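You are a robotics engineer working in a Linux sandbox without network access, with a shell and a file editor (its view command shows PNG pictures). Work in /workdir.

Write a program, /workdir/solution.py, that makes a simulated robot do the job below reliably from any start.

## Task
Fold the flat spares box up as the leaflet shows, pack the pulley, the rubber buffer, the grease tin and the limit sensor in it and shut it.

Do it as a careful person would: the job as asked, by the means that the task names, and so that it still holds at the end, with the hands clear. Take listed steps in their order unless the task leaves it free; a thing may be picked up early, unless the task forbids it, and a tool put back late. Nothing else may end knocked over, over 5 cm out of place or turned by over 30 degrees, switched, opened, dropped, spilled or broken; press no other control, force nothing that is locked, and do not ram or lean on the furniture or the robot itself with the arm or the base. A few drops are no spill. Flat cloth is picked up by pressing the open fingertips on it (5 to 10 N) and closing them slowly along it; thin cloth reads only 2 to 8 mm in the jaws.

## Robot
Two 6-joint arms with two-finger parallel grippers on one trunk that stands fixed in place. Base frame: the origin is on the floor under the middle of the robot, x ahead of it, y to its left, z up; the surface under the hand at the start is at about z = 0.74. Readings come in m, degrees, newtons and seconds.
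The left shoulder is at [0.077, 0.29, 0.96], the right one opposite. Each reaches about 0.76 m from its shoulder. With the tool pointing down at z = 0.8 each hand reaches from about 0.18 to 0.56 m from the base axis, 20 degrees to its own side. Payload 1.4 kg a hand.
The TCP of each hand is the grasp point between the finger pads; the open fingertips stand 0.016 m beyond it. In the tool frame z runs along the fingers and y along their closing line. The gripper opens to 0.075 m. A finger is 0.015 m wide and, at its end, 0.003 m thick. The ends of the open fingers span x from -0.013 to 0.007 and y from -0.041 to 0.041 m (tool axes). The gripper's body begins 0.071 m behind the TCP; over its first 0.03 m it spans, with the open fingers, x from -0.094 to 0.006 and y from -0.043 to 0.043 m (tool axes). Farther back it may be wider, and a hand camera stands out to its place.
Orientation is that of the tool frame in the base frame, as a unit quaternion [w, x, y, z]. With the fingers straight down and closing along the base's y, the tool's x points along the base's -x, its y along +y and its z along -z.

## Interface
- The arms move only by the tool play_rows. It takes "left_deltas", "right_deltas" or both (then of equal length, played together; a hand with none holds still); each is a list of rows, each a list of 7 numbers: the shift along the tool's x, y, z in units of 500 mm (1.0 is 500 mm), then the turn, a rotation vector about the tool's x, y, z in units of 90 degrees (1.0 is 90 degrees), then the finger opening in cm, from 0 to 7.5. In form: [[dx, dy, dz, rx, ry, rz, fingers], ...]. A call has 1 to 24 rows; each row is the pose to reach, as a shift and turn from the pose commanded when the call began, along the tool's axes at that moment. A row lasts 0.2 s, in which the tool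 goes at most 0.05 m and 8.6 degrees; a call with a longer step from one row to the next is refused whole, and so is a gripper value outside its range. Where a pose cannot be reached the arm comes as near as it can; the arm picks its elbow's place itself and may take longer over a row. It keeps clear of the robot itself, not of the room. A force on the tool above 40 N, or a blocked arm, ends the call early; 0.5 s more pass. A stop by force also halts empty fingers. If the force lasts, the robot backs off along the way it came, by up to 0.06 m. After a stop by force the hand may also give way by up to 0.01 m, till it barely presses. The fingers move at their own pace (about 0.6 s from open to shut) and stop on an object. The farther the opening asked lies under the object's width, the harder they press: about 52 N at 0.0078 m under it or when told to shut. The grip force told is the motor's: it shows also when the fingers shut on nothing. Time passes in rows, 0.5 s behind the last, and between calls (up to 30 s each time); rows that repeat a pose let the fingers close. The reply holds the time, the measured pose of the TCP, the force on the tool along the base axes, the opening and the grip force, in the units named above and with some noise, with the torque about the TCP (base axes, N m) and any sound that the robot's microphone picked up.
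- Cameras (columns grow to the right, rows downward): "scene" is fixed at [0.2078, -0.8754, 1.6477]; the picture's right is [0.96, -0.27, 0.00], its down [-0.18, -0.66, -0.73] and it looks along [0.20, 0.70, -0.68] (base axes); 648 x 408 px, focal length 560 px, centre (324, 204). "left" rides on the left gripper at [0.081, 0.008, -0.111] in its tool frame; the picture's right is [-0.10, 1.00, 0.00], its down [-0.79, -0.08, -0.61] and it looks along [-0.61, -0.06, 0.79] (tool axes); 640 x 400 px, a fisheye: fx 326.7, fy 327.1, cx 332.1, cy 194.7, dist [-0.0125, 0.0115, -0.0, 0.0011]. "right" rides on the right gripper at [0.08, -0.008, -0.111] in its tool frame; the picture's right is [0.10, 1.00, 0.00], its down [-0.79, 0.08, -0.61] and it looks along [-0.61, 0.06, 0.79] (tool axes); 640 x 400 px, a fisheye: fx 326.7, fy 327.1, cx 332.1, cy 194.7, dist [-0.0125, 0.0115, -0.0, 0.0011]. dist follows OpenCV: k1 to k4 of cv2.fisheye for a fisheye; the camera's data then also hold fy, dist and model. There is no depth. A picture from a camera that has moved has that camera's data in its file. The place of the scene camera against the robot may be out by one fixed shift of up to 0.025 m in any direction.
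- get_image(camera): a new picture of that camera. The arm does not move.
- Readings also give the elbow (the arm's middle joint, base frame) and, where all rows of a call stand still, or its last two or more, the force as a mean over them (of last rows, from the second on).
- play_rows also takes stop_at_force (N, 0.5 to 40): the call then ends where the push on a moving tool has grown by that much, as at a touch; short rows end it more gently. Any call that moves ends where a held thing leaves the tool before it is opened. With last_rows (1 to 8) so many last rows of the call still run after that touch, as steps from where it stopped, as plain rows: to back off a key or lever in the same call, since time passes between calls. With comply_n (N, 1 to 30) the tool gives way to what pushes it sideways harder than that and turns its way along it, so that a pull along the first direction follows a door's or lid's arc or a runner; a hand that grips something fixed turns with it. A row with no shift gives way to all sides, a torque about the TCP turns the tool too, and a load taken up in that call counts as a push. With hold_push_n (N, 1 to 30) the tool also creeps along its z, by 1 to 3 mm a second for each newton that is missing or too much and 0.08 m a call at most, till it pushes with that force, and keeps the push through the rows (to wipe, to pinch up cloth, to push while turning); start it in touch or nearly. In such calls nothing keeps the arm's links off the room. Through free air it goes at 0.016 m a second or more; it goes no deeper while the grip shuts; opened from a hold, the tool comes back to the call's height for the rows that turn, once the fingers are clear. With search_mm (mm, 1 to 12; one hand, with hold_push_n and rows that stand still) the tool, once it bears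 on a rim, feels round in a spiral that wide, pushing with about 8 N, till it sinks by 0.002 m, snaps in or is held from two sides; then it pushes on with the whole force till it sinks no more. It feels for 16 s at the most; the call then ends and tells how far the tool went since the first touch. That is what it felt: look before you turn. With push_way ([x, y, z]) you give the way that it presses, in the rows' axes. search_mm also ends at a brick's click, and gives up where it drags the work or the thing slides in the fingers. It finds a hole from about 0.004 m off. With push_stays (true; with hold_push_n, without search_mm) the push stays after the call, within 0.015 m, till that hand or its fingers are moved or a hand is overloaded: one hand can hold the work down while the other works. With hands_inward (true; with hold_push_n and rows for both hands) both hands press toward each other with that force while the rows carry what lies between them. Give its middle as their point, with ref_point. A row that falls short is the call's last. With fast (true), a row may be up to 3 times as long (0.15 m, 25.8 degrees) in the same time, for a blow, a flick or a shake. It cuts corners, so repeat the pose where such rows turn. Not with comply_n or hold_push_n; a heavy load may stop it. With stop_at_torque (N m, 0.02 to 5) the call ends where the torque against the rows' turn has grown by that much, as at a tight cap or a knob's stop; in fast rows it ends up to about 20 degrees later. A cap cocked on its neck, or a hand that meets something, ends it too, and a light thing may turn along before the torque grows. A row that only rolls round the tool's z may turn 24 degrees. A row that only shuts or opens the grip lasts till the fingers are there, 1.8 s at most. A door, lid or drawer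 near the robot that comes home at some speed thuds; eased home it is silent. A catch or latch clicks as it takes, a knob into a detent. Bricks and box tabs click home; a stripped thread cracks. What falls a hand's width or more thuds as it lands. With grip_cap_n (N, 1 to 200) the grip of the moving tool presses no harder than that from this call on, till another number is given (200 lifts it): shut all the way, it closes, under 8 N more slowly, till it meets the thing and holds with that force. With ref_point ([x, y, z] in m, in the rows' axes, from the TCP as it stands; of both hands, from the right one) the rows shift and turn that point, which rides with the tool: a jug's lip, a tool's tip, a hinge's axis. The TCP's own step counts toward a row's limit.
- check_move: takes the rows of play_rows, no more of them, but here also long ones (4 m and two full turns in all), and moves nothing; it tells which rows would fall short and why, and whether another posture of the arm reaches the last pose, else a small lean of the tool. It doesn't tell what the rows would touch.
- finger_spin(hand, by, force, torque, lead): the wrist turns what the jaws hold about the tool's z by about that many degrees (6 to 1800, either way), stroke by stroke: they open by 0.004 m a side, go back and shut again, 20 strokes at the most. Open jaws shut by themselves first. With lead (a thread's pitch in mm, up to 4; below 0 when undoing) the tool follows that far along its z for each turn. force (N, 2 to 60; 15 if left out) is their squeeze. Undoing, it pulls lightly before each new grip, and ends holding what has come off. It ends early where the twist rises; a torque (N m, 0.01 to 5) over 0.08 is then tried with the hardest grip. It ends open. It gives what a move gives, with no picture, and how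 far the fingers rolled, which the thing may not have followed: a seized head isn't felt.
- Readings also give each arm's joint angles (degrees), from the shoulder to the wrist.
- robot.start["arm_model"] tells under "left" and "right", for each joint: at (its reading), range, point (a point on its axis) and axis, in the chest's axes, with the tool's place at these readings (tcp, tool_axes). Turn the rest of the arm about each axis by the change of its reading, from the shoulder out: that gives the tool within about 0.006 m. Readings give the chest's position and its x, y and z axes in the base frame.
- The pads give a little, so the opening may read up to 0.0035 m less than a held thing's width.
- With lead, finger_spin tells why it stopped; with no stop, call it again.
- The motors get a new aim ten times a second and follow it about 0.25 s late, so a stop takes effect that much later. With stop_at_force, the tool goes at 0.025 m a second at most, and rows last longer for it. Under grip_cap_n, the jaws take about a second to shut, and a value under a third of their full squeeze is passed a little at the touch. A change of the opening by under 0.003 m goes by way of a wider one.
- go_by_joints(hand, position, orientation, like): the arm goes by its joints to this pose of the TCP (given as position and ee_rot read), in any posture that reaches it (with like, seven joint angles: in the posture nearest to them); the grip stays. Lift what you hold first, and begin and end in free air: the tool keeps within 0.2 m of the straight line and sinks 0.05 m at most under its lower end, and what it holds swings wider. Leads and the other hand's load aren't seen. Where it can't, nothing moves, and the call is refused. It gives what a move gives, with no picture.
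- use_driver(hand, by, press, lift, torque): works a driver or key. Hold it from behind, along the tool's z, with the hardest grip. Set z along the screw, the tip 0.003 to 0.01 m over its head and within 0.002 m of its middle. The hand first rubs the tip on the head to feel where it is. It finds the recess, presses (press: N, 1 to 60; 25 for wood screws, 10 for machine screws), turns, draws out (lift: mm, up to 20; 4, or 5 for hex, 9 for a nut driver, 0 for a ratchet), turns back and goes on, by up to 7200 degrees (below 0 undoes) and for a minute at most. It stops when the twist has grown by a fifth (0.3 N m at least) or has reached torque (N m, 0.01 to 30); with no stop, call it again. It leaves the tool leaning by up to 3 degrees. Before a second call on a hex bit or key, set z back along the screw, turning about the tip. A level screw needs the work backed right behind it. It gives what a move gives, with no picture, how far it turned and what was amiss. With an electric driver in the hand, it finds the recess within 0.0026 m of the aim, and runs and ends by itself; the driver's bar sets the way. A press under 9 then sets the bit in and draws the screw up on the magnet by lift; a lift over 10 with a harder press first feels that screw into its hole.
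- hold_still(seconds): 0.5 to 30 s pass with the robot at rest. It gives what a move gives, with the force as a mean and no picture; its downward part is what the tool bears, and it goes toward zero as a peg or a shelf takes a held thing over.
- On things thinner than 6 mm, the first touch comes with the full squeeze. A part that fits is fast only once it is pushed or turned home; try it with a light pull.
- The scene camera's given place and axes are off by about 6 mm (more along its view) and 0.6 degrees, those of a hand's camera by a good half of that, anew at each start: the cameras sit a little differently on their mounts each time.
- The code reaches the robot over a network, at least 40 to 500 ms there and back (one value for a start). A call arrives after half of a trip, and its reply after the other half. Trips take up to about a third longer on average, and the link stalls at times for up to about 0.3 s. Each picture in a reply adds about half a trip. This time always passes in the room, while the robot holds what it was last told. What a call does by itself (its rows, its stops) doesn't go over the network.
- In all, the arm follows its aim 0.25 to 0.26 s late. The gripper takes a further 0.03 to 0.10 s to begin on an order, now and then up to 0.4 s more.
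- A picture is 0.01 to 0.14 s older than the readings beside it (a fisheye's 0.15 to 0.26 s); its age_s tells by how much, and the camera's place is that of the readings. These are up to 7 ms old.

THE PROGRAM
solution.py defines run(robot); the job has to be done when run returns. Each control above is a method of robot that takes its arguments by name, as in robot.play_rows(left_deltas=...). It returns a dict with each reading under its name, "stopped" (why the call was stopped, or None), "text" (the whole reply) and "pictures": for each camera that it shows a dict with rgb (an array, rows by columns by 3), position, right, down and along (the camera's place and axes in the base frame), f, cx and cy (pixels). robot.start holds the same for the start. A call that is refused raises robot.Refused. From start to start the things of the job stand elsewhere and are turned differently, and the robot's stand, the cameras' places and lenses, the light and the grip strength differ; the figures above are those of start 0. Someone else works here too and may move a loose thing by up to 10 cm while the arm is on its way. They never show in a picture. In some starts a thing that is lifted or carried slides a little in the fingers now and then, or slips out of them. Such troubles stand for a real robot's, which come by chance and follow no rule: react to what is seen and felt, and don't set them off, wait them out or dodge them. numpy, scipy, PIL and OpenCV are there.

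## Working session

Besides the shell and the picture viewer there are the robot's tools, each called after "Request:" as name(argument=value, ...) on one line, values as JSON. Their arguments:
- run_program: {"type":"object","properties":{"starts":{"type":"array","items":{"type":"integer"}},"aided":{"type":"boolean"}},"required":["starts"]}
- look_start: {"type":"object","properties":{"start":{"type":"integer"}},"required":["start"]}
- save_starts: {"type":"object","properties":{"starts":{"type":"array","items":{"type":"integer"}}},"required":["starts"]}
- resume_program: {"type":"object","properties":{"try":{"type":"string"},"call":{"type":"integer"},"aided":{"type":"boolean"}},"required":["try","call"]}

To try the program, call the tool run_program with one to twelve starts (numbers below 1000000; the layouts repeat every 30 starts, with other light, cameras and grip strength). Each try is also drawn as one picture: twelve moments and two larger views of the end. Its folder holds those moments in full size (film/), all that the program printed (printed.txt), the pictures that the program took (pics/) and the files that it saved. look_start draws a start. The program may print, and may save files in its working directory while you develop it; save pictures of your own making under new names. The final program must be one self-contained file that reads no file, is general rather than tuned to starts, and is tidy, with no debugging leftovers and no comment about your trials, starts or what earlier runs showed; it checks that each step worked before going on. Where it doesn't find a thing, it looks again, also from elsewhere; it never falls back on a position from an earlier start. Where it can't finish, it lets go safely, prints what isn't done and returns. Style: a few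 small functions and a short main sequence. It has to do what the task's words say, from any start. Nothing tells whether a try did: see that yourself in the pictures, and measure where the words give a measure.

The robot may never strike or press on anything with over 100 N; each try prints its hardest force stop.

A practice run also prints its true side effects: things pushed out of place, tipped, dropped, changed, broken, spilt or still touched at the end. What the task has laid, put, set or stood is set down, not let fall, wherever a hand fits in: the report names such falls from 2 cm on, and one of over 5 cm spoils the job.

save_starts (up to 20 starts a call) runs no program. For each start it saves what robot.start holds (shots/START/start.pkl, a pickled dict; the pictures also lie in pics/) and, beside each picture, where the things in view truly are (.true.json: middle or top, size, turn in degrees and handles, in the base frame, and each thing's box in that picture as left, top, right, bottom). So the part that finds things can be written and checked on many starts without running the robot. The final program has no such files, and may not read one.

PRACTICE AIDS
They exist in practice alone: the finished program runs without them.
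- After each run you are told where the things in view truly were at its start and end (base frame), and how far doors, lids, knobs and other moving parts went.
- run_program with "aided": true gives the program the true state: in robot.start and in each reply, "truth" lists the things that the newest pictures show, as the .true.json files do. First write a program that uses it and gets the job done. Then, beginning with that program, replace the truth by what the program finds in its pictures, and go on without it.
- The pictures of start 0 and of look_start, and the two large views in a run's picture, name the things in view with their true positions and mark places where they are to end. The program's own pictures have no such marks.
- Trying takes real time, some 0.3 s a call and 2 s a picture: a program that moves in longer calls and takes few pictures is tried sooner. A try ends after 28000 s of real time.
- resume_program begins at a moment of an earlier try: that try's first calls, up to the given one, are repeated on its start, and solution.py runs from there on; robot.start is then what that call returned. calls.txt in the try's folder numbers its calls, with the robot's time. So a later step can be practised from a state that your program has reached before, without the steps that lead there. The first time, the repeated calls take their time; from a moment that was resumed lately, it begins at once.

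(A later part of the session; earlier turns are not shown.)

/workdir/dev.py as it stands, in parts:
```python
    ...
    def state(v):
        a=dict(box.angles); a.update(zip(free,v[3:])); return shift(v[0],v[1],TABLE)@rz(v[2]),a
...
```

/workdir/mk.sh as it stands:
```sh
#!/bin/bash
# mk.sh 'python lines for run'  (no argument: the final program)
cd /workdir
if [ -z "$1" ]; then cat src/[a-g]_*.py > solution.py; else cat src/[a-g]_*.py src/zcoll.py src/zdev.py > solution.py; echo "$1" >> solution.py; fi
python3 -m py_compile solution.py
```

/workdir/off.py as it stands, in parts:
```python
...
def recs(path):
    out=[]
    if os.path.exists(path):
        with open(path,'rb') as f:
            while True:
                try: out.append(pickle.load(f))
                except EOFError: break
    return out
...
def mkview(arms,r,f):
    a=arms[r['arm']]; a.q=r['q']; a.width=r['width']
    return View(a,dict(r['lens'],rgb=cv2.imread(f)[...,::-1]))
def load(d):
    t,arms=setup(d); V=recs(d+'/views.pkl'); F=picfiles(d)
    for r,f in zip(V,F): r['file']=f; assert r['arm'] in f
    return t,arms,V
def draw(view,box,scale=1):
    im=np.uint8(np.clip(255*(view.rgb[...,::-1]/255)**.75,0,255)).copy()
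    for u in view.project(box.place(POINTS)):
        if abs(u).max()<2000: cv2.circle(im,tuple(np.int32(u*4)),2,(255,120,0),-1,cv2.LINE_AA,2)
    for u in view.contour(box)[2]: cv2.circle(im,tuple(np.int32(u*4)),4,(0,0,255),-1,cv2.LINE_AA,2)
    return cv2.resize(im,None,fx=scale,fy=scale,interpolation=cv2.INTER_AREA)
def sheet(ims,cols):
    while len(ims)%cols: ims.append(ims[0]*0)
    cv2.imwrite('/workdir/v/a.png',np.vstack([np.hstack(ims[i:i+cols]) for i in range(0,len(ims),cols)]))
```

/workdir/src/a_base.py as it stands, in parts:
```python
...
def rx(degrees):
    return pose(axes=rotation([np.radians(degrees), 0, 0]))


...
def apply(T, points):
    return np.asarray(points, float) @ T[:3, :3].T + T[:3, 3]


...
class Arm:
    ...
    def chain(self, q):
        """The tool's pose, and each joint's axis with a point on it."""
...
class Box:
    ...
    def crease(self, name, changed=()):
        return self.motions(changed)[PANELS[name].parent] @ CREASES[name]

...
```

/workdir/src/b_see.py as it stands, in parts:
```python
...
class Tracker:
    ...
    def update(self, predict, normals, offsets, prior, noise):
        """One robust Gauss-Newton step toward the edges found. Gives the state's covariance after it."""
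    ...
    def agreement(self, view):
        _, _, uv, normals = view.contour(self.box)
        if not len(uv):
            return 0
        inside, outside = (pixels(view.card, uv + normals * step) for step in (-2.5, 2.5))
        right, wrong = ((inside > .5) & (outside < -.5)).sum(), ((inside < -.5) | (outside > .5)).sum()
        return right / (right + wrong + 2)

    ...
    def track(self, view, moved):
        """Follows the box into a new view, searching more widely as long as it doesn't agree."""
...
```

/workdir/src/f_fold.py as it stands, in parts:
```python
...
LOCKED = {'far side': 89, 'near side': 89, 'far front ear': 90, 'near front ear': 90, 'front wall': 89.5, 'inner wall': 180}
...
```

Request:
run_program(starts=[2,4,9,13,23,28], aided=true)

```text
start 2: the program ran to its end; ended at 22 s after 19 calls; force stops 0; side effects: spare grease is still touched; picture: runs/089_start2/film.png
truly, at the start (base frame, m): flat spares box middle [0.249, 0.02, 0.741], turned -174.0 degrees; pulley middle [0.419, 0.218, 0.749], turned 154.0 degrees; flat spares box inside top [0.249, 0.018, 0.743], turned -174.0 degrees; rubber buffer middle [0.432, -0.187, 0.749], turned 114.0 degrees; grease tin middle [0.451, -0.109, 0.749], turned 132.0 degrees; limit sensor middle [0.517, 0.076, 0.748], turned 32.0 degrees; flat spares box left front ear middle [0.332, 0.132, 0.741], turned to -0.0 degrees (shut 90.0, open 0.0); white guide roller middle [0.325, 0.29, 0.746], turned -90.0 degrees; white guide roller middle [0.4, 0.29, 0.746], turned -90.0 degrees; flat spares box lid middle [0.271, -0.174, 0.741], turned to 0.0 degrees (shut 90.0, open 0.0); flat spares box left lid wing middle [0.355, -0.168, 0.741], turned to 0.0 degrees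 (shut 90.0, open 0.0); flat spares box inner wall middle [0.232, 0.173, 0.741], turned to 0.0 degrees (shut 90.0, open 0.0); flat spares box wall top middle [0.235, 0.146, 0.741], turned to -0.0 degrees (shut 90.0, open 0.0); flat spares box back wall middle [0.26, -0.08, 0.741], turned to -0.0 degrees (shut 90.0, open 0.0); flat spares box front wall middle [0.238, 0.12, 0.741], turned to -0.0 degrees (shut 90.0, open 0.0); flat spares box left back ear middle [0.354, -0.069, 0.741], turned to 0.0 degrees (shut 90.0, open 0.0)
truly, at the end (base frame, m): flat spares box middle [0.249, 0.02, 0.741], turned -174.0 degrees; pulley middle [0.419, 0.218, 0.749], turned 154.0 degrees; flat spares box inside top [0.249, 0.018, 0.743], turned -174.0 degrees; rubber buffer middle [0.432, -0.187, 0.749], turned 114.0 degrees; grease tin middle [0.521, -0.112, 0.779], turned 128.0 degrees; limit sensor middle [0.517, 0.076, 0.748], turned 32.0 degrees; flat spares box left back ear middle [0.354, -0.069, 0.741], turned to 0.0 degrees (shut 90.0, open 0.0); flat spares box left lid wing middle [0.355, -0.168, 0.741], turned to 0.0 degrees (shut 90.0, open 0.0); spares box leaflet middle [0.709, -0.016, 0.873], turned -78.0 degrees; white guide roller middle [0.325, 0.29, 0.746], turned -90.0 degrees; white guide roller middle [0.4, 0.29, 0.746], turned -90.0 degrees; flat spares box left side middle [0.344, 0.03, 0.741], turned to -0.0 degrees (shut 90.0, open 0.0); flat spares box left front ear middle [0.332, 0.132, 0.741], turned to -0.0 degrees (shut 90.0, open 0.0); orange bridge bar middle [0.25, 0.33, 0.744], turned 0.0 degrees; flat spares box inner wall middle [0.232, 0.173, 0.741], turned to 0.0 degrees (shut 90.0, open 0.0); brass spacer middle [0.325, 0.365, 0.746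], turned -90.0 degrees
truly, parts that move: flat spares box left front ear turns from 90 (shut) to 0 (open) degrees: -0 at the start, -0 to -0 on the way, -0 at the end; flat spares box lid turns from 90 (shut) to 0 (open) degrees: 0 at the start, 0 to 0 on the way, 0 at the end; flat spares box left lid wing turns from 90 (shut) to 0 (open) degrees: 0 at the start, 0 to 0 on the way, 0 at the end; flat spares box inner wall turns from 90 (shut) to 0 (open) degrees: 0 at the start, 0 to 0 on the way, 0 at the end; flat spares box wall top turns from 90 (shut) to 0 (open) degrees: -0 at the start, -0 to -0 on the way, -0 at the end; flat spares box back wall turns from 90 (shut) to 0 (open) degrees: -0 at the start, -0 to -0 on the way, -0 at the end; flat spares box front wall turns from 90 (shut) to 0 (open) degrees: -0 at the start, -0 to -0 on the way, -0 at the end; flat spares box left back ear turns from 90 (shut) to 0 (open) degrees: 0 at the start, 0 to 0 on the way, 0 at the end

start 4: the program ran to its end; ended at 30 s after 22 calls; force stops 0; side effects: spare grease is still touched; picture: runs/089_start4/film.png
truly, at the start (base frame, m): flat spares box middle [0.266, 0.112, 0.741], turned 173.0 degrees; pulley middle [0.443, 0.294, 0.749], turned -98.0 degrees; flat spares box inside top [0.266, 0.11, 0.743], turned 173.0 degrees; rubber buffer middle [0.505, 0.122, 0.749], turned 122.0 degrees; grease tin middle [0.496, 0.018, 0.749], turned 121.0 degrees; limit sensor middle [0.453, -0.179, 0.748], turned -129.0 degrees; flat spares box lid middle [0.243, -0.082, 0.741], turned to 0.0 degrees (shut 90.0, open 0.0); flat spares box back wall middle [0.254, 0.012, 0.741], turned to -0.0 degrees (shut 90.0, open 0.0); flat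 spares box left lid wing middle [0.327, -0.095, 0.741], turned to 0.0 degrees (shut 90.0, open 0.0); flat spares box left back ear middle [0.349, 0.001, 0.741], turned to 0.0 degrees (shut 90.0, open 0.0); flat spares box right lid wing middle [0.158, -0.075, 0.741], turned to 0.0 degrees (shut 90.0, open 0.0); flat spares box lid flap middle [0.232, -0.172, 0.741], turned to 0.0 degrees (shut 90.0, open 0.0); flat spares box right back ear middle [0.16, 0.024, 0.741], turned to 0.0 degrees (shut 90.0, open 0.0); flat spares box wall top middle [0.282, 0.238, 0.741], turned to -0.0 degrees (shut 90.0, open 0.0); flat spares box front wall middle [0.279, 0.211, 0.741], turned to -0.0 degrees (shut 90.0, open 0.0); flat spares box left front ear middle [0.373, 0.202, 0.741], turned to -0.0 degrees (shut 90.0, open 0.0)
truly, at the end (base frame, m): flat spares box middle [0.266, 0.112, 0.741], turned 173.0 degrees; pulley middle [0.443, 0.294, 0.749], turned -98.0 degrees; flat spares box inside top [0.266, 0.11, 0.743], turned 173.0 degrees; rubber buffer middle [0.505, 0.122, 0.749], turned 122.0 degrees; grease tin middle [0.499, -0.049, 0.764], turned 113.0 degrees; limit sensor middle [0.453, -0.179, 0.748], turned -129.0 degrees; flat spares box left back ear middle [0.349, 0.001, 0.741], turned to 0.0 degrees (shut 90.0, open 0.0); flat spares box left lid wing middle [0.327, -0.095, 0.741], turned to 0.0 degrees (shut 90.0, open 0.0); flat spares box left side middle [0.361, 0.1, 0.741], turned to -0.0 degrees (shut 90.0, open 0.0); flat spares box inner wall middle [0.285, 0.264, 0.741], turned to 0.0 degrees (shut 90.0, open 0.0); flat spares box wall top middle [0.282, 0.238, 0.741], turned to -0.0 degrees (shut 90.0, open 0.0); flat spares box front wall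 middle [0.279, 0.211, 0.741], turned to -0.0 degrees (shut 90.0, open 0.0); flat spares box left front ear middle [0.373, 0.202, 0.741], turned to -0.0 degrees (shut 90.0, open 0.0); spares box leaflet middle [0.711, 0.047, 0.873], turned -97.0 degrees; flat spares box right front ear middle [0.184, 0.225, 0.741], turned to -0.0 degrees (shut 90.0, open 0.0); flat spares box back wall middle [0.254, 0.012, 0.741], turned to -0.0 degrees (shut 90.0, open 0.0)
truly, parts that move: flat spares box lid turns from 90 (shut) to 0 (open) degrees: 0 at the start, 0 to 0 on the way, 0 at the end; flat spares box back wall turns from 90 (shut) to 0 (open) degrees: -0 at the start, -0 to -0 on the way, -0 at the end; flat spares box left lid wing turns from 90 (shut) to 0 (open) degrees: 0 at the start, 0 to 0 on the way, 0 at the end; flat spares box left back ear turns from 90 (shut) to 0 (open) degrees: 0 at the start, 0 to 0 on the way, 0 at the end; flat spares box right lid wing turns from 90 (shut) to 0 (open) degrees: 0 at the start, 0 to 0 on the way, 0 at the end; flat spares box lid flap turns from 90 (shut) to 0 (open) degrees: 0 at the start, 0 to 0 on the way, 0 at the end; flat spares box right back ear turns from 90 (shut) to 0 (open) degrees: 0 at the start, 0 to 0 on the way, 0 at the end; flat spares box wall top turns from 90 (shut) to 0 (open) degrees: -0 at the start, -0 to -0 on the way, -0 at the end

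start 9: the program crashed; ended at 38 s after 27 calls; force stops 5, the hardest at 40 N; side effects: none; picture: runs/089_start9/film.png
truly, at the start (base frame, m): flat spares box middle [0.259, 0.106, 0.741], turned -170.0 degrees; pulley middle [0.426, 0.335, 0.749], turned 165.0 degrees; flat spares box inside top [0.26, 0.104, 0.743], turned -170.0 degrees; rubber buffer middle [0.508, -0.16, 0.749], turned -43.0 degrees; grease tin middle [0.454, 0.018, 0.749], turned 119.0 degrees; limit sensor middle [0.504, 0.186, 0.748], turned 63.0 degrees; flat spares box lid middle [0.292, -0.087, 0.741], turned to 0.0 degrees (shut 90.0, open 0.0); flat spares box back wall middle [0.276, 0.007, 0.741], turned to -0.0 degrees (shut 90.0, open 0.0); flat spares box right lid wing middle [0.209, -0.104, 0.741], turned to 0.0 degrees (shut 90.0, open 0.0); flat spares box right back ear middle [0.182, -0.009, 0.741], turned to 0.0 degrees (shut 90.0, open 0.0); flat spares box left lid wing middle [0.376, -0.076, 0.741], turned to 0.0 degrees (shut 90.0, open 0.0); flat spares box lid flap middle [0.307, -0.176, 0.741], turned to 0.0 degrees (shut 90.0, open 0.0); flat spares box left back ear middle [0.37, 0.023, 0.741], turned to 0.0 degrees (shut 90.0, open 0.0); flat spares box front wall middle [0.243, 0.204, 0.741], turned to -0.0 degrees (shut 90.0, open 0.0); flat spares box wall top middle [0.238, 0.231, 0.741], turned to -0.0 degrees (shut 90.0, open 0.0); flat spares box left front ear middle [0.336, 0.222, 0.741], turned to -0.0 degrees (shut 90.0, open 0.0)
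truly, at the end (base frame, m): flat spares box middle [0.259, 0.106, 0.741], turned -170.0 degrees; pulley middle [0.426, 0.335, 0.749], turned 165.0 degrees; flat spares box inside top [0.26, 0.104, 0.743], turned -170.0 degrees; rubber buffer middle [0.508, -0.16, 0.749], turned -43.0 degrees; grease tin middle [0.5, 0.034, 0.749], turned 123.0 degrees; limit sensor middle [0.504, 0.186, 0.748], turned 63.0 degrees; flat spares box left back ear middle [0.37, 0.023, 0.741], turned to 0.0 degrees (shut 90.0, open 0.0); flat spares box left side middle [0.353, 0.121, 0.741], turned to -0.0 degrees (shut 90.0, open 0.0); flat spares box left lid wing middle [0.376, -0.076, 0.741], turned to 0.0 degrees (shut 90.0, open 0.0); spares box leaflet middle [0.685, 0.03, 0.873], turned -91.0 degrees; flat spares box back wall middle [0.276, 0.007, 0.741], turned to -0.0 degrees (shut 90.0, open 0.0); flat spares box left front ear middle [0.336, 0.222, 0.741], turned to -0.0 degrees (shut 90.0, open 0.0); flat spares box lid middle [0.292, -0.087, 0.741], turned to 0.0 degrees (shut 90.0, open 0.0); flat spares box lid flap middle [0.307, -0.176, 0.741], turned to 0.0 degrees (shut 90.0, open 0.0); flat spares box front wall middle [0.243, 0.204, 0.741], turned to -0.0 degrees (shut 90.0, open 0.0); flat spares box right back ear middle [0.182, -0.009, 0.741], turned to 0.0 degrees (shut 90.0, open 0.0)
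truly, parts that move: flat spares box lid turns from 90 (shut) to 0 (open) degrees: 0 at the start, 0 to 0 on the way, 0 at the end; flat spares box back wall turns from 90 (shut) to 0 (open) degrees: -0 at the start, -0 to -0 on the way, -0 at the end; flat spares box right lid wing turns from 90 (shut) to 0 (open) degrees: 0 at the start, 0 to 0 on the way, 0 at the end; flat spares box right back ear turns from 90 (shut) to 0 (open) degrees: 0 at the start, 0 to 0 on the way, 0 at the end; flat spares box left lid wing turns from 90 (shut) to 0 (open) degrees: 0 at the start, 0 to 0 on the way, 0 at the end; flat spares box lid flap turns from 90 (shut) to 0 (open) degrees: 0 at the start, 0 to 0 on the way, 0 at the end; flat spares box left back ear turns from 90 (shut) to 0 (open) degrees: 0 at the start, 0 to 0 on the way, 0 at the end; flat spares box front wall turns from 90 (shut) to 0 (open) degrees: -0 at the start, -0 to -0 on the way, -0 at the end
Traceback (most recent call last):
  File "solution.py", line 1639, in run
    def run(robot): D.tries=4; dev(robot)
                               ~~~^^^^^^^
  File "solution.py", line 1624, in dev
    let_go(bot)
    ~~~~~~^^^^^
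  File "solution.py", line 1442, in let_go
    bot.move({arm: [Way(arm.way.tip, arm.way.grip, rows=3)] for arm in bot.arms})
    ~~~~~~~~^^^^^^^^^^^^^^^^^^^^^^^^^^^^^^^^^^^^^^^^^^^^^^^^^^^^^^^^^^^^^^^^^^^^^
  File "solution.py", line 1576, in dmove
    r=_move(s,plans,*a,**kw); c=caller(); Bi=inv(s.box.pose)
  File "solution.py", line 694, in move
    raise Mishap('a move was stopped')
<run_path>.Mishap: a move was stopped

start 13: the program ran to its end; ended at 695 s after 426 calls; force stops 1, the hardest at 40 N; side effects: none; picture: runs/089_start13/film.png
truly, at the start (base frame, m): flat spares box middle [0.405, -0.009, 0.741], turned -148.0 degrees; pulley middle [0.627, -0.061, 0.749], turned -104.0 degrees; flat spares box inside top [0.406, -0.011, 0.743], turned -148.0 degrees; rubber buffer middle [0.576, 0.189, 0.749], turned 107.0 degrees; grease tin middle [0.548, 0.075, 0.749], turned 103.0 degrees; limit sensor middle [0.654, -0.269, 0.748], turned -115.0 degrees; orange bridge bar middle [0.35, 0.33, 0.744], turned 0.0 degrees; flat spares box right side middle [0.325, -0.06, 0.741], turned to -0.0 degrees (shut 90.0, open 0.0); flat spares box right front ear middle [0.27, 0.026, 0.741], turned to -0.0 degrees (shut 90.0, open 0.0); brass spacer middle [0.425, 0.365, 0.746], turned -90.0 degrees; orange bridge bar middle [0.35, 0.63, 0.744], turned 0.0 degrees; flat spares box right back ear middle [0.379, -0.144, 0.741], turned to 0.0 degrees (shut 90.0, open 0.0); round spacer middle [0.425, 0.595, 0.746], turned -90.0 degrees; black carriage plate middle [0.475, 0.48, 0.77], turned -90.0 degrees; white guide roller middle [0.425, 0.29, 0.746], turned -90.0 degrees; flat spares box front wall middle [0.352, 0.075, 0.741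], turned to -0.0 degrees (shut 90.0, open 0.0)
truly, at the end (base frame, m): flat spares box middle [0.328, 0.007, 0.741], turned -178.0 degrees; flat spares box inside top [0.328, 0.006, 0.743], turned -178.0 degrees; orange bridge bar middle [0.35, 0.33, 0.744], turned 0.0 degrees; flat spares box wall top middle [0.325, 0.081, 0.789], turned to 83.2 degrees (shut 90.0, open 0.0); white guide roller middle [0.425, 0.29, 0.746], turned -90.0 degrees; flat spares box front wall middle [0.325, 0.084, 0.765], turned to 89.4 degrees (shut 90.0, open 0.0); flat spares box back wall middle [0.331, -0.07, 0.765], turned to 88.0 degrees (shut 90.0, open 0.0); flat spares box inner wall middle [0.325, 0.077, 0.766], turned to 95.8 degrees (shut 90.0, open 0.0); flat spares box right back ear middle [0.286, -0.068, 0.765], turned to 90.2 degrees (shut 90.0, open 0.0); brass spacer middle [0.425, 0.365, 0.746], turned -90.0 degrees; white guide roller middle [0.5, 0.29, 0.746], turned -90.0 degrees; flat spares box lid middle [0.328, 0.001, 0.785], turned to 94.6 degrees (shut 90.0, open 0.0); flat spares box right lid wing middle [0.261, 0.0, 0.767], turned to 90.6 degrees (shut 90.0, open 0.0); brass spacer middle [0.5, 0.365, 0.746], turned -90.0 degrees; flat spares box right side middle [0.256, 0.005, 0.765], turned to 89.6 degrees (shut 90.0, open 0.0); flat spares box left side middle [0.399, 0.01, 0.765], turned to 89.6 degrees (shut 90.0, open 0.0)
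truly, parts that move: flat spares box right side turns from 90 (shut) to 0 (open) degrees: -0 at the start, -0 to 142 on the way, 89.6 at the end; flat spares box right front ear turns from 90 (shut) to 0 (open) degrees: -0 at the start, -14.9 to 133.6 on the way, 89.6 at the end; flat spares box right back ear turns from 90 (shut) to 0 (open) degrees: 0 at the start, -14.9 to 172 on the way, 90.2 at the end; flat spares box front wall turns from 90 (shut) to 0 (open) degrees: -0 at the start, -0.5 to 93.2 on the way, 89.4 at the end; flat spares box inner wall turns from 90 (shut) to 0 (open) degrees: 0 at the start, 0 to 125.3 on the way, 95.8 at the end; flat spares box wall top turns from 90 (shut) to 0 (open) degrees: -0 at the start, -0.8 to 91.6 on the way, 83.2 at the end; flat spares box left front ear turns from 90 (shut) to 0 (open) degrees: -0 at the start, -19.9 to 146 on the way, 89.6 at the end; flat spares box right lid wing turns from 90 (shut) to 0 (open) degrees: 0 at the start, 0 to 172 on the way, 90.6 at the end

start 23: the program ran to its end; ended at 551 s after 306 calls; force stops 0; side effects: none; picture: runs/089_start23/film.png
truly, at the start (base frame, m): flat spares box middle [0.425, -0.077, 0.741], turned 165.0 degrees; pulley middle [0.617, -0.205, 0.749], turned 142.0 degrees; flat spares box inside top [0.425, -0.079, 0.743], turned 165.0 degrees; rubber buffer middle [0.58, 0.087, 0.749], turned 28.0 degrees; grease tin middle [0.623, -0.07, 0.749], turned -172.0 degrees; limit sensor middle [0.65, -0.149, 0.748], turned 9.0 degrees; flat spares box right back ear middle [0.307, -0.149, 0.741], turned to 0.0 degrees (shut 90.0, open 0.0); flat spares box right lid wing middle [0.292, -0.247, 0.741], turned to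 0.0 degrees (shut 90.0, open 0.0); flat spares box right front ear middle [0.36, 0.046, 0.741], turned to -0.0 degrees (shut 90.0, open 0.0); flat spares box back wall middle [0.399, -0.174, 0.741], turned to -0.0 degrees (shut 90.0, open 0.0); flat spares box lid middle [0.375, -0.266, 0.741], turned to 0.0 degrees (shut 90.0, open 0.0); flat spares box right side middle [0.333, -0.053, 0.741], turned to -0.0 degrees (shut 90.0, open 0.0); flat spares box front wall middle [0.451, 0.02, 0.741], turned to -0.0 degrees (shut 90.0, open 0.0); flat spares box wall top middle [0.458, 0.046, 0.741], turned to -0.0 degrees (shut 90.0, open 0.0); flat spares box lid flap middle [0.351, -0.353, 0.741], turned to 0.0 degrees (shut 90.0, open 0.0); flat spares box inner wall middle [0.465, 0.071, 0.741], turned to 0.0 degrees (shut 90.0, open 0.0)
truly, at the end (base frame, m): flat spares box middle [0.343, -0.002, 0.741], turned -180.0 degrees; flat spares box inside top [0.343, -0.004, 0.743], turned -180.0 degrees; orange bridge bar middle [0.35, 0.28, 0.744], turned 0.0 degrees; white guide roller middle [0.425, 0.24, 0.746], turned -90.0 degrees; flat spares box wall top middle [0.343, 0.071, 0.789], turned to 80.8 degrees (shut 90.0, open 0.0); brass spacer middle [0.425, 0.315, 0.746], turned -90.0 degrees; flat spares box front wall middle [0.343, 0.075, 0.765], turned to 89.5 degrees (shut 90.0, open 0.0); flat spares box right front ear middle [0.3, 0.071, 0.765], turned to 89.6 degrees (shut 90.0, open 0.0); flat spares box inner wall middle [0.343, 0.068, 0.766], turned to 98.2 degrees (shut 90.0, open 0.0); flat spares box back wall middle [0.343, -0.08, 0.765], turned to 87.5 degrees (shut 90.0, open 0.0); flat spares box right back ear middle [0.298, -0.075, 0.765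], turned to 90.1 degrees (shut 90.0, open 0.0); white guide roller middle [0.5, 0.24, 0.746], turned -90.0 degrees; brass spacer middle [0.5, 0.315, 0.746], turned -90.0 degrees; flat spares box lid middle [0.343, -0.009, 0.787], turned to 94.0 degrees (shut 90.0, open 0.0); flat spares box right lid wing middle [0.276, -0.007, 0.769], turned to 91.0 degrees (shut 90.0, open 0.0); flat spares box right side middle [0.271, -0.002, 0.765], turned to 89.5 degrees (shut 90.0, open 0.0)
truly, parts that move: flat spares box right back ear turns from 90 (shut) to 0 (open) degrees: 0 at the start, -16 to 172 on the way, 90.1 at the end; flat spares box right lid wing turns from 90 (shut) to 0 (open) degrees: 0 at the start, 0 to 172 on the way, 91 at the end; flat spares box right front ear turns from 90 (shut) to 0 (open) degrees: -0 at the start, -16.1 to 135.9 on the way, 89.6 at the end; flat spares box back wall turns from 90 (shut) to 0 (open) degrees: -0 at the start, -0.2 to 90.6 on the way, 87.5 at the end; flat spares box lid turns from 90 (shut) to 0 (open) degrees: 0 at the start, -0.4 to 94 on the way, 94 at the end; flat spares box right side turns from 90 (shut) to 0 (open) degrees: -0 at the start, -0 to 142.4 on the way, 89.5 at the end; flat spares box front wall turns from 90 (shut) to 0 (open) degrees: -0 at the start, -0.4 to 91.5 on the way, 89.5 at the end; flat spares box wall top turns from 90 (shut) to 0 (open) degrees: -0 at the start, -0.7 to 85.2 on the way, 80.8 at the end

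start 28: the program ran to its end; ended at 708 s after 341 calls; force stops 0; side effects: none; picture: runs/089_start28/film.png
truly, at the start (base frame, m): flat spares box middle [0.373, -0.108, 0.741], turned 162.0 degrees; pulley middle [0.495, 0.217, 0.749], turned -90.0 degrees; flat spares box inside top [0.372, -0.109, 0.743], turned 162.0 degrees; rubber buffer middle [0.547, -0.233, 0.749], turned -174.0 degrees; grease tin middle [0.581, -0.115, 0.749], turned -141.0 degrees; limit sensor middle [0.476, -0.262, 0.748], turned 70.0 degrees; flat spares box back wall middle [0.343, -0.203, 0.741], turned to -0.0 degrees (shut 90.0, open 0.0); flat spares box right front ear middle [0.313, 0.019, 0.741], turned to -0.0 degrees (shut 90.0, open 0.0); flat spares box left back ear middle [0.433, -0.231, 0.741], turned to 0.0 degrees (shut 90.0, open 0.0); flat spares box lid middle [0.314, -0.294, 0.741], turned to 0.0 degrees (shut 90.0, open 0.0); flat spares box left lid wing middle [0.394, -0.322, 0.741], turned to 0.0 degrees (shut 90.0, open 0.0); flat spares box right side middle [0.282, -0.079, 0.741], turned to -0.0 degrees (shut 90.0, open 0.0); flat spares box right back ear middle [0.252, -0.174, 0.741], turned to 0.0 degrees (shut 90.0, open 0.0); flat spares box right lid wing middle [0.232, -0.271, 0.741], turned to 0.0 degrees (shut 90.0, open 0.0); flat spares box front wall middle [0.403, -0.012, 0.741], turned to -0.0 degrees (shut 90.0, open 0.0); flat spares box wall top middle [0.412, 0.014, 0.741], turned to -0.0 degrees (shut 90.0, open 0.0)
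truly, at the end (base frame, m): flat spares box middle [0.342, -0.004, 0.741], turned -180.0 degrees; white guide roller middle [0.375, 0.29, 0.746], turned -90.0 degrees; orange bridge bar middle [0.3, 0.33, 0.744], turned 0.0 degrees; flat spares box wall top middle [0.342, 0.07, 0.789], turned to 84.3 degrees (shut 90.0, open 0.0); white guide roller middle [0.45, 0.29, 0.746], turned -90.0 degrees; brass spacer middle [0.375, 0.365, 0.746], turned -90.0 degrees; flat spares box lid flap middle [0.342, 0.061, 0.778], turned to 89.3 degrees (shut 90.0, open 0.0); flat spares box front wall middle [0.342, 0.073, 0.765], turned to 89.4 degrees (shut 90.0, open 0.0); flat spares box right front ear middle [0.3, 0.07, 0.766], turned to 89.6 degrees (shut 90.0, open 0.0); flat spares box inner wall middle [0.342, 0.066, 0.766], turned to 94.8 degrees (shut 90.0, open 0.0); flat spares box back wall middle [0.343, -0.081, 0.765], turned to 87.0 degrees (shut 90.0, open 0.0); flat spares box right back ear middle [0.297, -0.077, 0.765], turned to 89.3 degrees (shut 90.0, open 0.0); brass spacer middle [0.45, 0.365, 0.746], turned -90.0 degrees; steel thumb nut middle [0.52, 0.3, 0.747], turned 90.0 degrees; flat spares box lid middle [0.342, -0.011, 0.793], turned to 89.5 degrees (shut 90.0, open 0.0); steel thumb nut middle [0.52, 0.36, 0.747], turned 90.0 degrees
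truly, parts that move: flat spares box back wall turns from 90 (shut) to 0 (open) degrees: -0 at the start, -2 to 90.6 on the way, 87 at the end; flat spares box right front ear turns from 90 (shut) to 0 (open) degrees: -0 at the start, -8.9 to 138 on the way, 89.6 at the end; flat spares box left back ear turns from 90 (shut) to 0 (open) degrees: 0 at the start, -14.7 to 172 on the way, 89.3 at the end; flat spares box lid turns from 90 (shut) to 0 (open) degrees: 0 at the start, -0.6 to 89.5 on the way, 89.5 at the end; flat spares box left lid wing turns from 90 (shut) to 0 (open) degrees: 0 at the start, 0 to 172 on the way, 91.7 at the end; flat spares box right side turns from 90 (shut) to 0 (open) degrees: -0 at the start, -0 to 139.3 on the way, 88.9 at the end; flat spares box right back ear turns from 90 (shut) to 0 (open) degrees: 0 at the start, -8.9 to 172 on the way, 89.3 at the end; flat spares box right lid wing turns from 90 (shut) to 0 (open) degrees: 0 at the start, 0 to 172 on the way, 91.7 at the end
```

```bash
cd /workdir; ./show.sh 89 'resync|left the tool|push_ear|slide_box|release_wall|would meet' | cut -c1-900
```

```text
== 089_start13
12 == SAVE survey [409 -19 31] cpu 4
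19 drag_blank 0.98 d[21 4 -1]  ; 45 pry inner=5(-1+12); 53 pry inner=15(-0+19); 73 pry FS=9(10); 82 sweep FS=81(81) FFE=0(-6) FBE=-0(-6); 84 lift_edge FBE=-0(-6) NS=3(0); 93 pry FBE=-1(-6) NS=14(9); 102 sweep FBE=-1(-6) NS=78(79); 103 == SAVE fold_sides [382 28 0] cpu 8
132 == SAVE fold_ears [382 30 -0] cpu 11
134 raise_front_wall inner=18(-0+19); 138 raise_front_wall front=23(26) inner=48(1+42); 157 press_ridge inner=180(54+121); 161 ! press_ridge heard: click, click; 168 inspect front=90(89); 168 == SAVE fold_front [385 42 -3] cpu 13
191 pry 0.97 d[10 3 -0]  Fwing=4(9); 208 pry Fwing=18(20); 215 sweep Fwing=90(92); 227 ! pry stopped in row 4 (right hand): 40N; 227 MISHAP a move was stopped; 242 recover True [0.99, 0.98, 0.98, 0.99, 0.96, 0.98] [4 1 -1]; 265 pry Nwing=7(9); 274 pry Nwing=16(18); 282 sweep Nwing=92(91); 295 pry flap=11(12); 301 sweep flap=51(53); 303 == SAVE fold_lid_flaps [380 101 1] cpu 25
311 crease_back_ear ; 314 crease_back_ear FBE=85(91); 316 crease_back_ear ; 319 crease_back_ear FBE=85(91) NBE=90(90); 322 == SAVE square_back_ears [333 2 0] cpu 27
331 pick limit sensor None err [-1 -6]; 336 pick limit sensor right lean35 w44.7 err [4 -3]; 338 carry ; 345 pick pulley right lean35 w33.0 err [-1 -2]; 347 carry ; 354 pick grease tin left lean25 w39.8 err [2 -6]; 356 carry ; 363 pick rubber buffer left lean20 w32.8 err [4 -6]; 365 carry ; 367 == SAVE pack [336 3 1] cpu 29
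373 lift_lid flap=53(52) Nwing=82(91); 378 lift_lid back=13; 384 tuck_flap LOST 0.01 d[-0 0 -0] e[-2 -5 -1] back=90(90) lid=69(67) Nwing=86(91); 384 MISHAP the box is not where it should be; 397 recover True [0.97, 0.99, 0.96, 0.97, 0.95, 0.96] [2 4 -0]; 415 tuck_flap back=90(90) lid=69(70); 422 tuck_flap back=87(88) lid=91(95) flap=85(85); 422 == SAVE shut [334 -1 1] cpu 39
422 DONE
== 089_start2
12 == SAVE survey [247 20 7] cpu 3
== 089_start23
12 == SAVE survey [418 -78 -15] cpu 4
19 drag_blank 0.99 d[-15 9 -1] e[-1 6 1] ; 35 pry inner=11(-1+14); 49 pry FS=9(10); 58 sweep FS=80(80); 68 pry NS=11(9); 77 sweep NS=78(78); 78 == SAVE fold_sides [378 27 -4] cpu 8
107 == SAVE fold_ears [378 28 -4] cpu 11
109 raise_front_wall inner=12(-1+14); 113 raise_front_wall front=26(27) inner=47(10+36); 130 press_ridge inner=180(54+120); 136 ! press_ridge heard: click, click; 144 inspect front=92(89); 144 == SAVE fold_front [379 34 -5] cpu 12
168 pry Fwing=2(2); 176 pry Fwing=13(14); 183 sweep Fwing=90(92); 196 pry Nwing=8(9); 205 sweep 0.97 d[-10 12 0] e[-1 5 0] Nwing=87(91); 215 pry flap=10(12); 221 sweep flap=56(57); 223 == SAVE fold_lid_flaps [368 102 6] cpu 17
231 crease_back_ear ; 234 crease_back_ear FBE=89(91); 236 crease_back_ear ; 239 crease_back_ear NBE=90(91); 242 == SAVE square_back_ears [331 1 0] cpu 19
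247 pick grease tin right lean35 w39.7 err [-3 7]; 249 carry ; 256 pick limit sensor right lean35 w21.6 err [-2 8]; 258 carry ; 265 pick rubber buffer left lean25 w33.0 err [-3 7]; 267 carry ; 274 pick pulley right lean25 w32.6 err [2 6]; 276 carry ; 278 == SAVE pack [335 -0 -0] cpu 21
284 lift_lid flap=51(57); 289 lift_lid back=12; 295 tuck_flap back=74(90) lid=85(67); 302 tuck_flap back=87(88) lid=91(94) flap=85(86); 302 == SAVE shut [334 4 1] cpu 23
302 DONE
== 089_start28
12 == SAVE survey [369 -108 -17] cpu 4
19 drag_blank 0.98 d[-12 4 -1] e[-4 3 -0] ; 35 pry inner=9(-1+11); 51 pry FS=13(10); 60 sweep FS=78(79); 72 pry NS=11(10); 81 sweep 0.99 d[-14 -3 -0]  NS=74(74); 82 == SAVE fold_sides [365 27 -5] cpu 8
111 == SAVE fold_ears [365 28 -6] cpu 11
113 raise_front_wall inner=10(-1+11); 117 raise_front_wall front=28(26) inner=49(28+19); 136 press_ridge ; 139 ! press_ridge heard: click, click; 145 inspect front=91(89); 145 == SAVE fold_front [363 33 -8] cpu 12
169 pry Fwing=15(14); 176 sweep Fwing=89(93); 188 pry Nwing=10(10); 197 sweep LOST 0.26 d[-0 0 -0] e[10 9 -9] Nwing=90(20); 197 MISHAP the box is not where it should be; 210 recover True [0.98, 0.99, 0.98, 0.69, 0.95, 0.98] NBE=75(70) [-5 4 0]; 230 sweep Nwing=93(92); 241 pry flap=11(12); 247 sweep flap=50(51); 249 == SAVE fold_lid_flaps [354 106 0] cpu 24
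257 crease_back_ear ; 260 crease_back_ear FBE=91(92); 262 crease_back_ear ; 265 crease_back_ear NBE=90(92); 268 == SAVE square_back_ears [333 0 0] cpu 26
274 pick grease tin None err [-3 5]; 277 pick grease tin None err [-3 6]; 282 pick grease tin right lean25 w39.6 err [-4 3]; 284 carry ; 291 pick rubber buffer right lean10 w33.0 err [1 8]; 293 carry ; 300 pick limit sensor right lean5 w44.6 err [2 6]; 302 carry ; 309 pick pulley left lean5 w32.3 err [-8 6]; 311 carry ; 313 == SAVE pack [335 1 -0] cpu 28
319 lift_lid flap=51(51); 324 lift_lid back=12; 330 tuck_flap back=91(91) lid=60(61); 337 tuck_flap back=85(87) lid=91(90) flap=85(89); 337 == SAVE shut [334 -2 1] cpu 31
337 DONE
== 089_start4
12 == SAVE survey [270 106 -8] cpu 4
== 089_start9
12 == SAVE survey [245 106 10] cpu 3
17 pick grease tin left lean5 w40.0 err [-4 1]; 19 carry LOST 0.02 d[1 0 1]  ; 20 ! carry stopped in row 3 (left hand): 40N; 20 MISHAP a move was stopped; 22 ! let_go stopped in row 6 (left hand): 40N; 22 MISHAP a move was stopped; 24 ! let_go stopped in row 6 (left hand): 40N; 24 MISHAP a move was stopped; 26 ! let_go stopped in row 6 (left hand): 40N; 26 MISHAP a move was stopped; 26 UNFINISHED a move was stopped; 27 ! let_go stopped in row 4 (left hand): 40N
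  File "solution.py", line 694, in move
    raise Mishap('a move was stopped')
<run_path>.Mishap: a move was stopped
```

```bash
cd /workdir; tail -22 runs/089_start9/det.txt | cut -c1-220; cat runs/089_start9/calls.txt | tail -12 | cut -c1-250; python3 - <<'E'
from off import *
ims=[]
for d,c in (('089_start9',19),('089_start2',19),('089_start13',384),('089_start23',295)):
    t,arms,V=load('runs/'+d)
    r=[r for r in V if r['call']==c][0]; L=[l for l in recs('runs/'+d+'/looks.pkl') if l['call']==c][0]
    t.state[:]=L['after']; v=mkview(arms,r,r['file']); ims.append(draw(v,t.box))
sheet(ims,2)
E
```

```text
12 gauge [-14 -0 0] {'tin': (array([-2, 2]), 0.61), 'sensor': (array([-6, 2]), 0.67), 'buffer': (array([2, 7]), 0.67), 'pulley': (array([-5, 5]), 0.23)} edge 0.114
12 == SAVE survey [245 106 10] cpu 3
13 pick_up | l [129 41 141] lag[13 -13 -1] w75.1 F[-1 1 2] want[0 0 0] | R [10 -355 200] lag[1 1 0] w75.1 F[2 1 -1] want[0 0 0]
14 pick_up | L [170 -118 58] lag[2 -0 0] w75.1 F[2 -3 1] want[0 0 0] | r [9 -355 200] lag[1 1 0] w75.1 F[2 1 -0] want[0 0 0]
16 pick_up | L [172 -119 4] lag[1 -1 -1] w60.2 F[-0 0 3] want[0 0 0] | r [9 -355 200] lag[1 1 0] w75.1 F[2 1 -1] want[0 0 0]
17 pick_up | L [172 -119 3] lag[1 -1 0] w40.0 F[1 -1 3] want[0 0 0] | r [9 -355 200] lag[1 1 0] w75.1 F[2 0 -1] want[0 0 0]
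17 pick grease tin left lean5 w40.0 err [-4 1]
18 carry | L [246 -128 29] lag[9 -7 4] w40.0 F[-3 2 15] want[0 0 0] | r [9 -355 200] lag[1 1 0] w75.1 F[2 0 -1] want[0 0 0]
19 carry l LOST 0.02 d[1 0 1]   
20   ! carry stopped in row 3 (left hand): the force on the tool passed its limit at 40 N (the readings are from after the stop); the commanded pose is now the measured one
20 MISHAP a move was stopped
21 let_go | L [228 -120 10] lag[-2 2 0] w40.0 F[5 -5 -2] want[0 0 0] | R [8 -356 201] lag[1 1 -1] w75.1 F[5 0 0] want[0 0 0]
22   ! let_go stopped in row 6 (left hand): the force on the tool passed its limit at 40 N (the readings are from after the stop); the commanded pose is now the measured one
22 MISHAP a move was stopped
23 let_go | L [212 -105 16] lag[3 -3 -4] w47.5 F[2 -1 -0] want[0 0 0] | R [15 -357 223] lag[-1 1 1] w75.1 F[-6 0 -3] want[0 0 0]
24   ! let_go stopped in row 6 (left hand): the force on the tool passed its limit at 40 N (the readings are from after the stop); the commanded pose is now the measured one
24 MISHAP a move was stopped
25 let_go | L [217 -108 42] lag[-3 1 -3] w55.6 F[-11 10 -1] want[0 0 0] | R [28 -358 265] lag[-2 1 1] w75.1 F[6 0 3] want[0 0 0]
26   ! let_go stopped in row 6 (left hand): the force on the tool passed its limit at 40 N (the readings are from after the stop); the commanded pose is now the measured one
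26 MISHAP a move was stopped
26 UNFINISHED a move was stopped
27   ! let_go stopped in row 4 (left hand): the force on the tool passed its limit at 40 N (the readings are from after the stop); the commanded pose is now the measured one
16 18.8 s play_rows
17 21.6 s play_rows
18 23.2 s play_rows
19 23.3 s get_image
20 26.0 s play_rows
21 27.4 s play_rows
22 29.4 s play_rows
23 30.8 s play_rows
24 32.7 s play_rows
25 34.1 s play_rows
26 36.2 s play_rows
27 38.0 s play_rows
```

View /workdir/v/a.png

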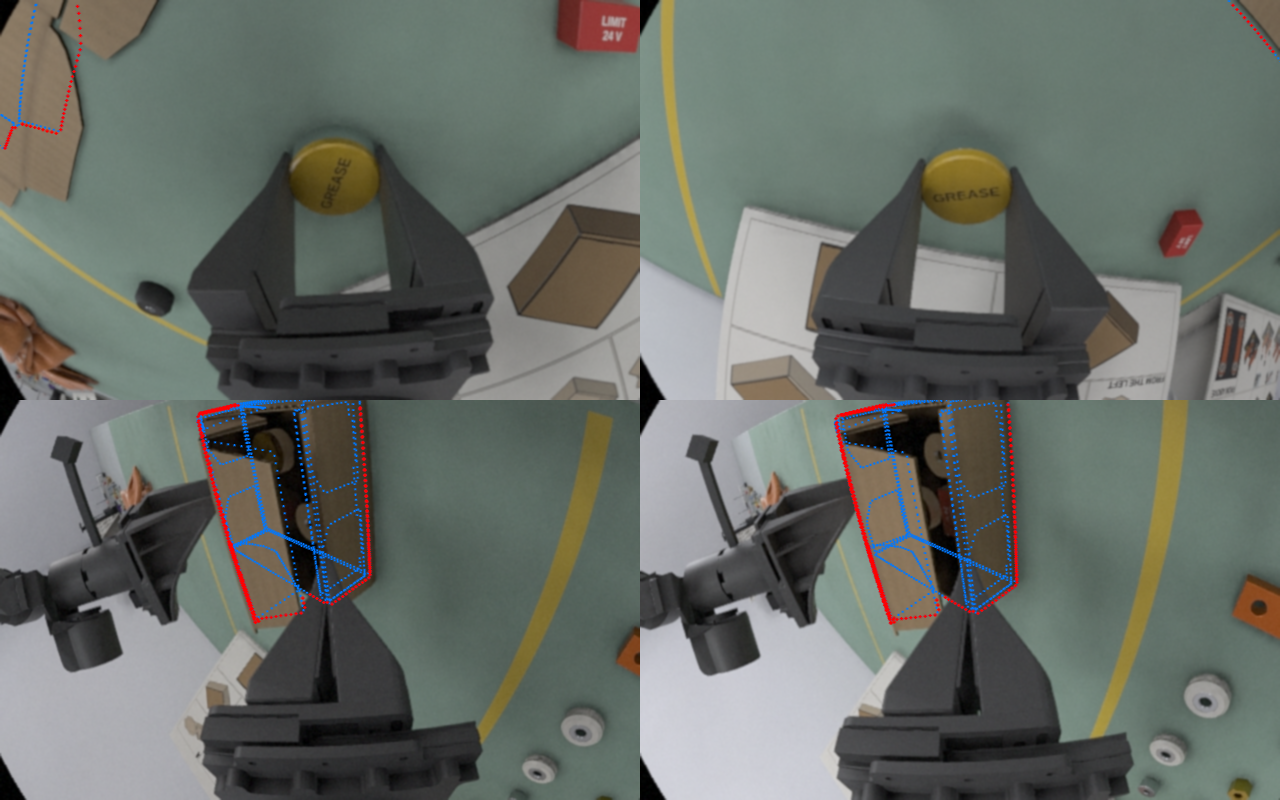

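```bash
cd /workdir; python3 - <<'E'
from off import *
np.set_printoptions(precision=1,suppress=True)
for d in ('089_start9','089_start2','089_start4'):
    t,arms,V=load('runs/'+d)
    for r in V[-2:]: print(d,r['call'],r['arm'],np.degrees(r['q']), 1000*arms[r['arm']].chain(r['q'])[0][:3,3])
print(np.degrees(arms['left'].limits).T)
t,arms,V=load('runs/089_start13')
r=[r for r in V if r['call']==384][0]; t.state[:]=r['state']; v=mkview(arms,r,r['file'])
raw=cv2.imread(r['file']); print(raw[150:155,280:283].mean((0,1)), v.rgb[150:155,280:283].mean((0,1)), raw[200:205,450:453].mean((0,1)), v.rgb[200:205,450:453].mean((0,1)))
r2=[r for r in V if r['call']==415][0]; v2=mkview(arms,r2,r2['file'])
sheet([raw,cv2.cvtColor(np.uint8((v.card+1)*127),cv2.COLOR_GRAY2BGR),cv2.imread(r2['file']),cv2.cvtColor(np.uint8((v2.card+1)*127),cv2.COLOR_GRAY2BGR)],2)
E
```

```text
089_start9 15 left [36.5 56.6 57.2 57.  88.4 -0. ] [446.3   8.8 817.3]
089_start9 19 left [31.2 77.5 22.4 66.3 88.6  0. ] [523.   14.8 790. ]
089_start2 15 right [25.8 47.6 74.9 53.3 90.4  3.7] [ 444.3 -112.6  814.2]
089_start2 19 right [22.  70.  38.  67.1 90.4  3.9] [ 519.4 -112.3  788.3]
089_start4 18 right [35.5 55.9 58.5 58.2 92.   2. ] [448.  -28.6 817.4]
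089_start4 22 right [31.3 82.6 16.  75.3 92.1  2. ] [502.  -36.5 773.4]
[[-148.  -88.   16.  -88.    2. -118.]
 [ 173.  118.  175.   88.  178.  118.]]
[56.5 75.3 92.9] [92.5 75.3 56.6] [57.8 65.1 52.7] [52.5 65.  58. ]
```

View /workdir/v/a.png

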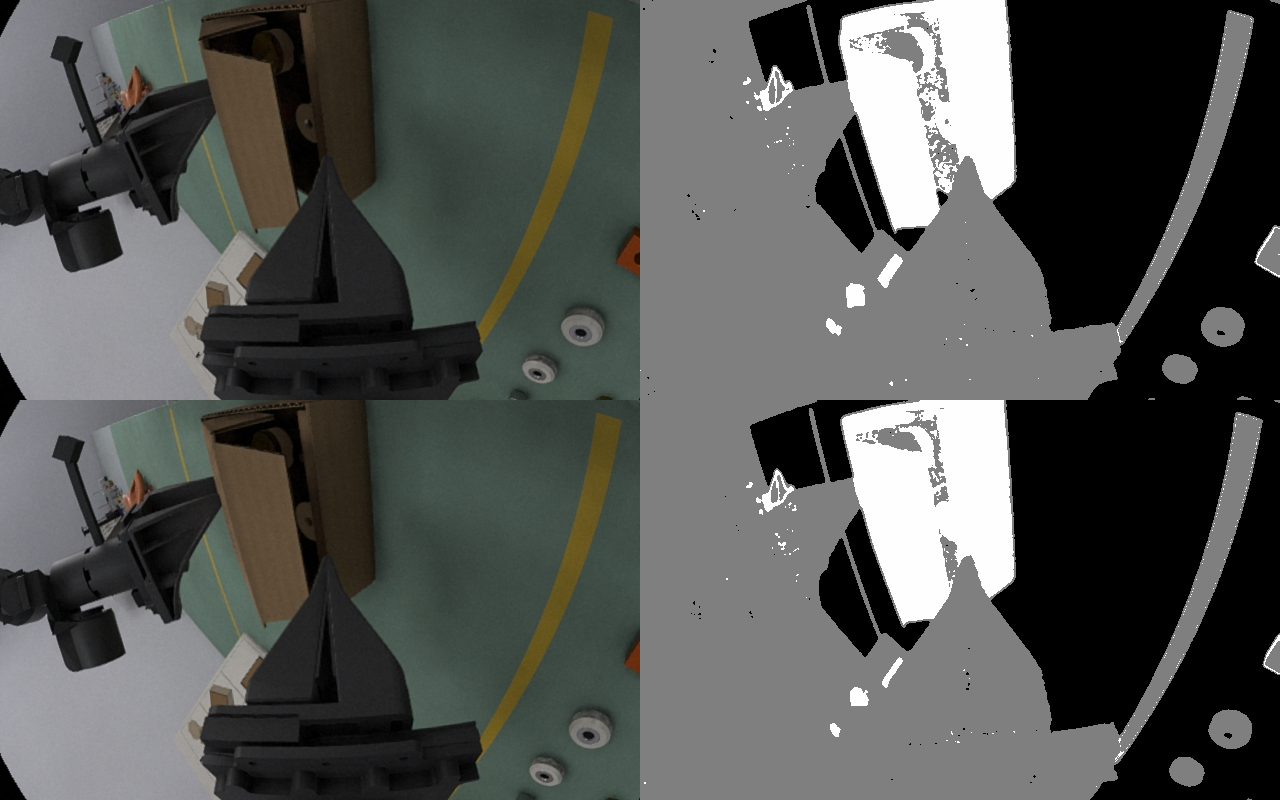

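```bash
cd /workdir; cat > t9.py <<'E'
from off import *
np.set_printoptions(precision=1,suppress=True)
for d in sorted(glob.glob('runs/08[59]_start*'))+['runs/088_start10']:
    try: t,arms,V=load(d)
    except AssertionError: continue
    for L in recs(d+'/looks.pkl'):
        if L['tag']!='tuck_flap' or 'flap' in L['moved']: continue
        r=[r for r in V if r['call']==L['call']][0]; out=[]
        for moved in (['back wall','lid'],['lid'],[]):
            t.state[:]=L['state']; t.spread=L['spread'].copy(); t.postures=dict(L['postures']); t.fast=set(LOCKED); t.box['back wall']=90; v=mkview(arms,r,r['file'])
            ok=t.track(v,moved); b=t.box
            E=apply(inv(b.pose)@b.crease('flap')@rx(b['flap']),(0,.031,0))*1000
            out.append(f"{ok} {t.agreement(v):.2f} {b['back wall']:.0f}/{b['lid']:.0f}/{b['flap']:.0f} {E[1]:.0f},{E[2]:.0f}")
        tr=L['true']; b.update({k:tr[k] for k in ('back wall','lid','flap') if k in tr}); E=apply(inv(b.pose)@b.crease('flap')@rx(b['flap']),(0,.031,0))*1000
        print(d[5:],L['call'],' | '.join(out),'| true',[round(tr.get(k,-1)) for k in ('back wall','lid','flap')],E[1:].round())
E
./mk.sh; python3 t9.py
```

```text
085_start10 330 True 0.99 88/75/54 83,71 | True 0.99 88/75/55 83,71 | True 0.98 87/74/56 81,77 | true [90, 72, 55] [85. 72.]
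085_start11 308 True 0.97 86/75/54 81,76 | True 0.97 87/75/55 81,76 | True 0.97 88/74/55 82,76 | true [90, 70, 55] [84. 78.]
085_start12 306 True 0.98 90/71/50 85,79 | True 0.98 90/71/50 85,79 | True 0.98 90/71/50 85,79 | true [90, 71, 51] [85. 78.]
085_start7 333 True 0.98 88/73/50 84,78 | True 0.98 88/73/50 84,78 | True 0.98 89/72/50 85,78 | true [90, 71, 52] [85. 77.]
089_start13 384 False 0.01 90/69/53 83,83 | True 0.98 90/67/51 83,90 | True 0.98 90/67/51 82,90 | true [90, 67, 52] [83. 89.]
089_start13 415 True 0.99 90/69/51 84,83 | True 0.99 90/69/51 84,83 | True 0.99 90/69/51 84,83 | true [90, 70, 52] [85. 81.]
089_start23 295 True 0.90 74/85/50 71,83 | True 0.93 85/73/47 81,87 | True 0.98 89/68/50 83,88 | true [90, 67, 51] [83. 88.]
089_start28 330 True 0.98 91/60/50 78,107 | True 0.98 91/60/50 78,107 | False 0.20 90/69/50 84,85 | true [91, 61, 50] [ 79. 106.]
```

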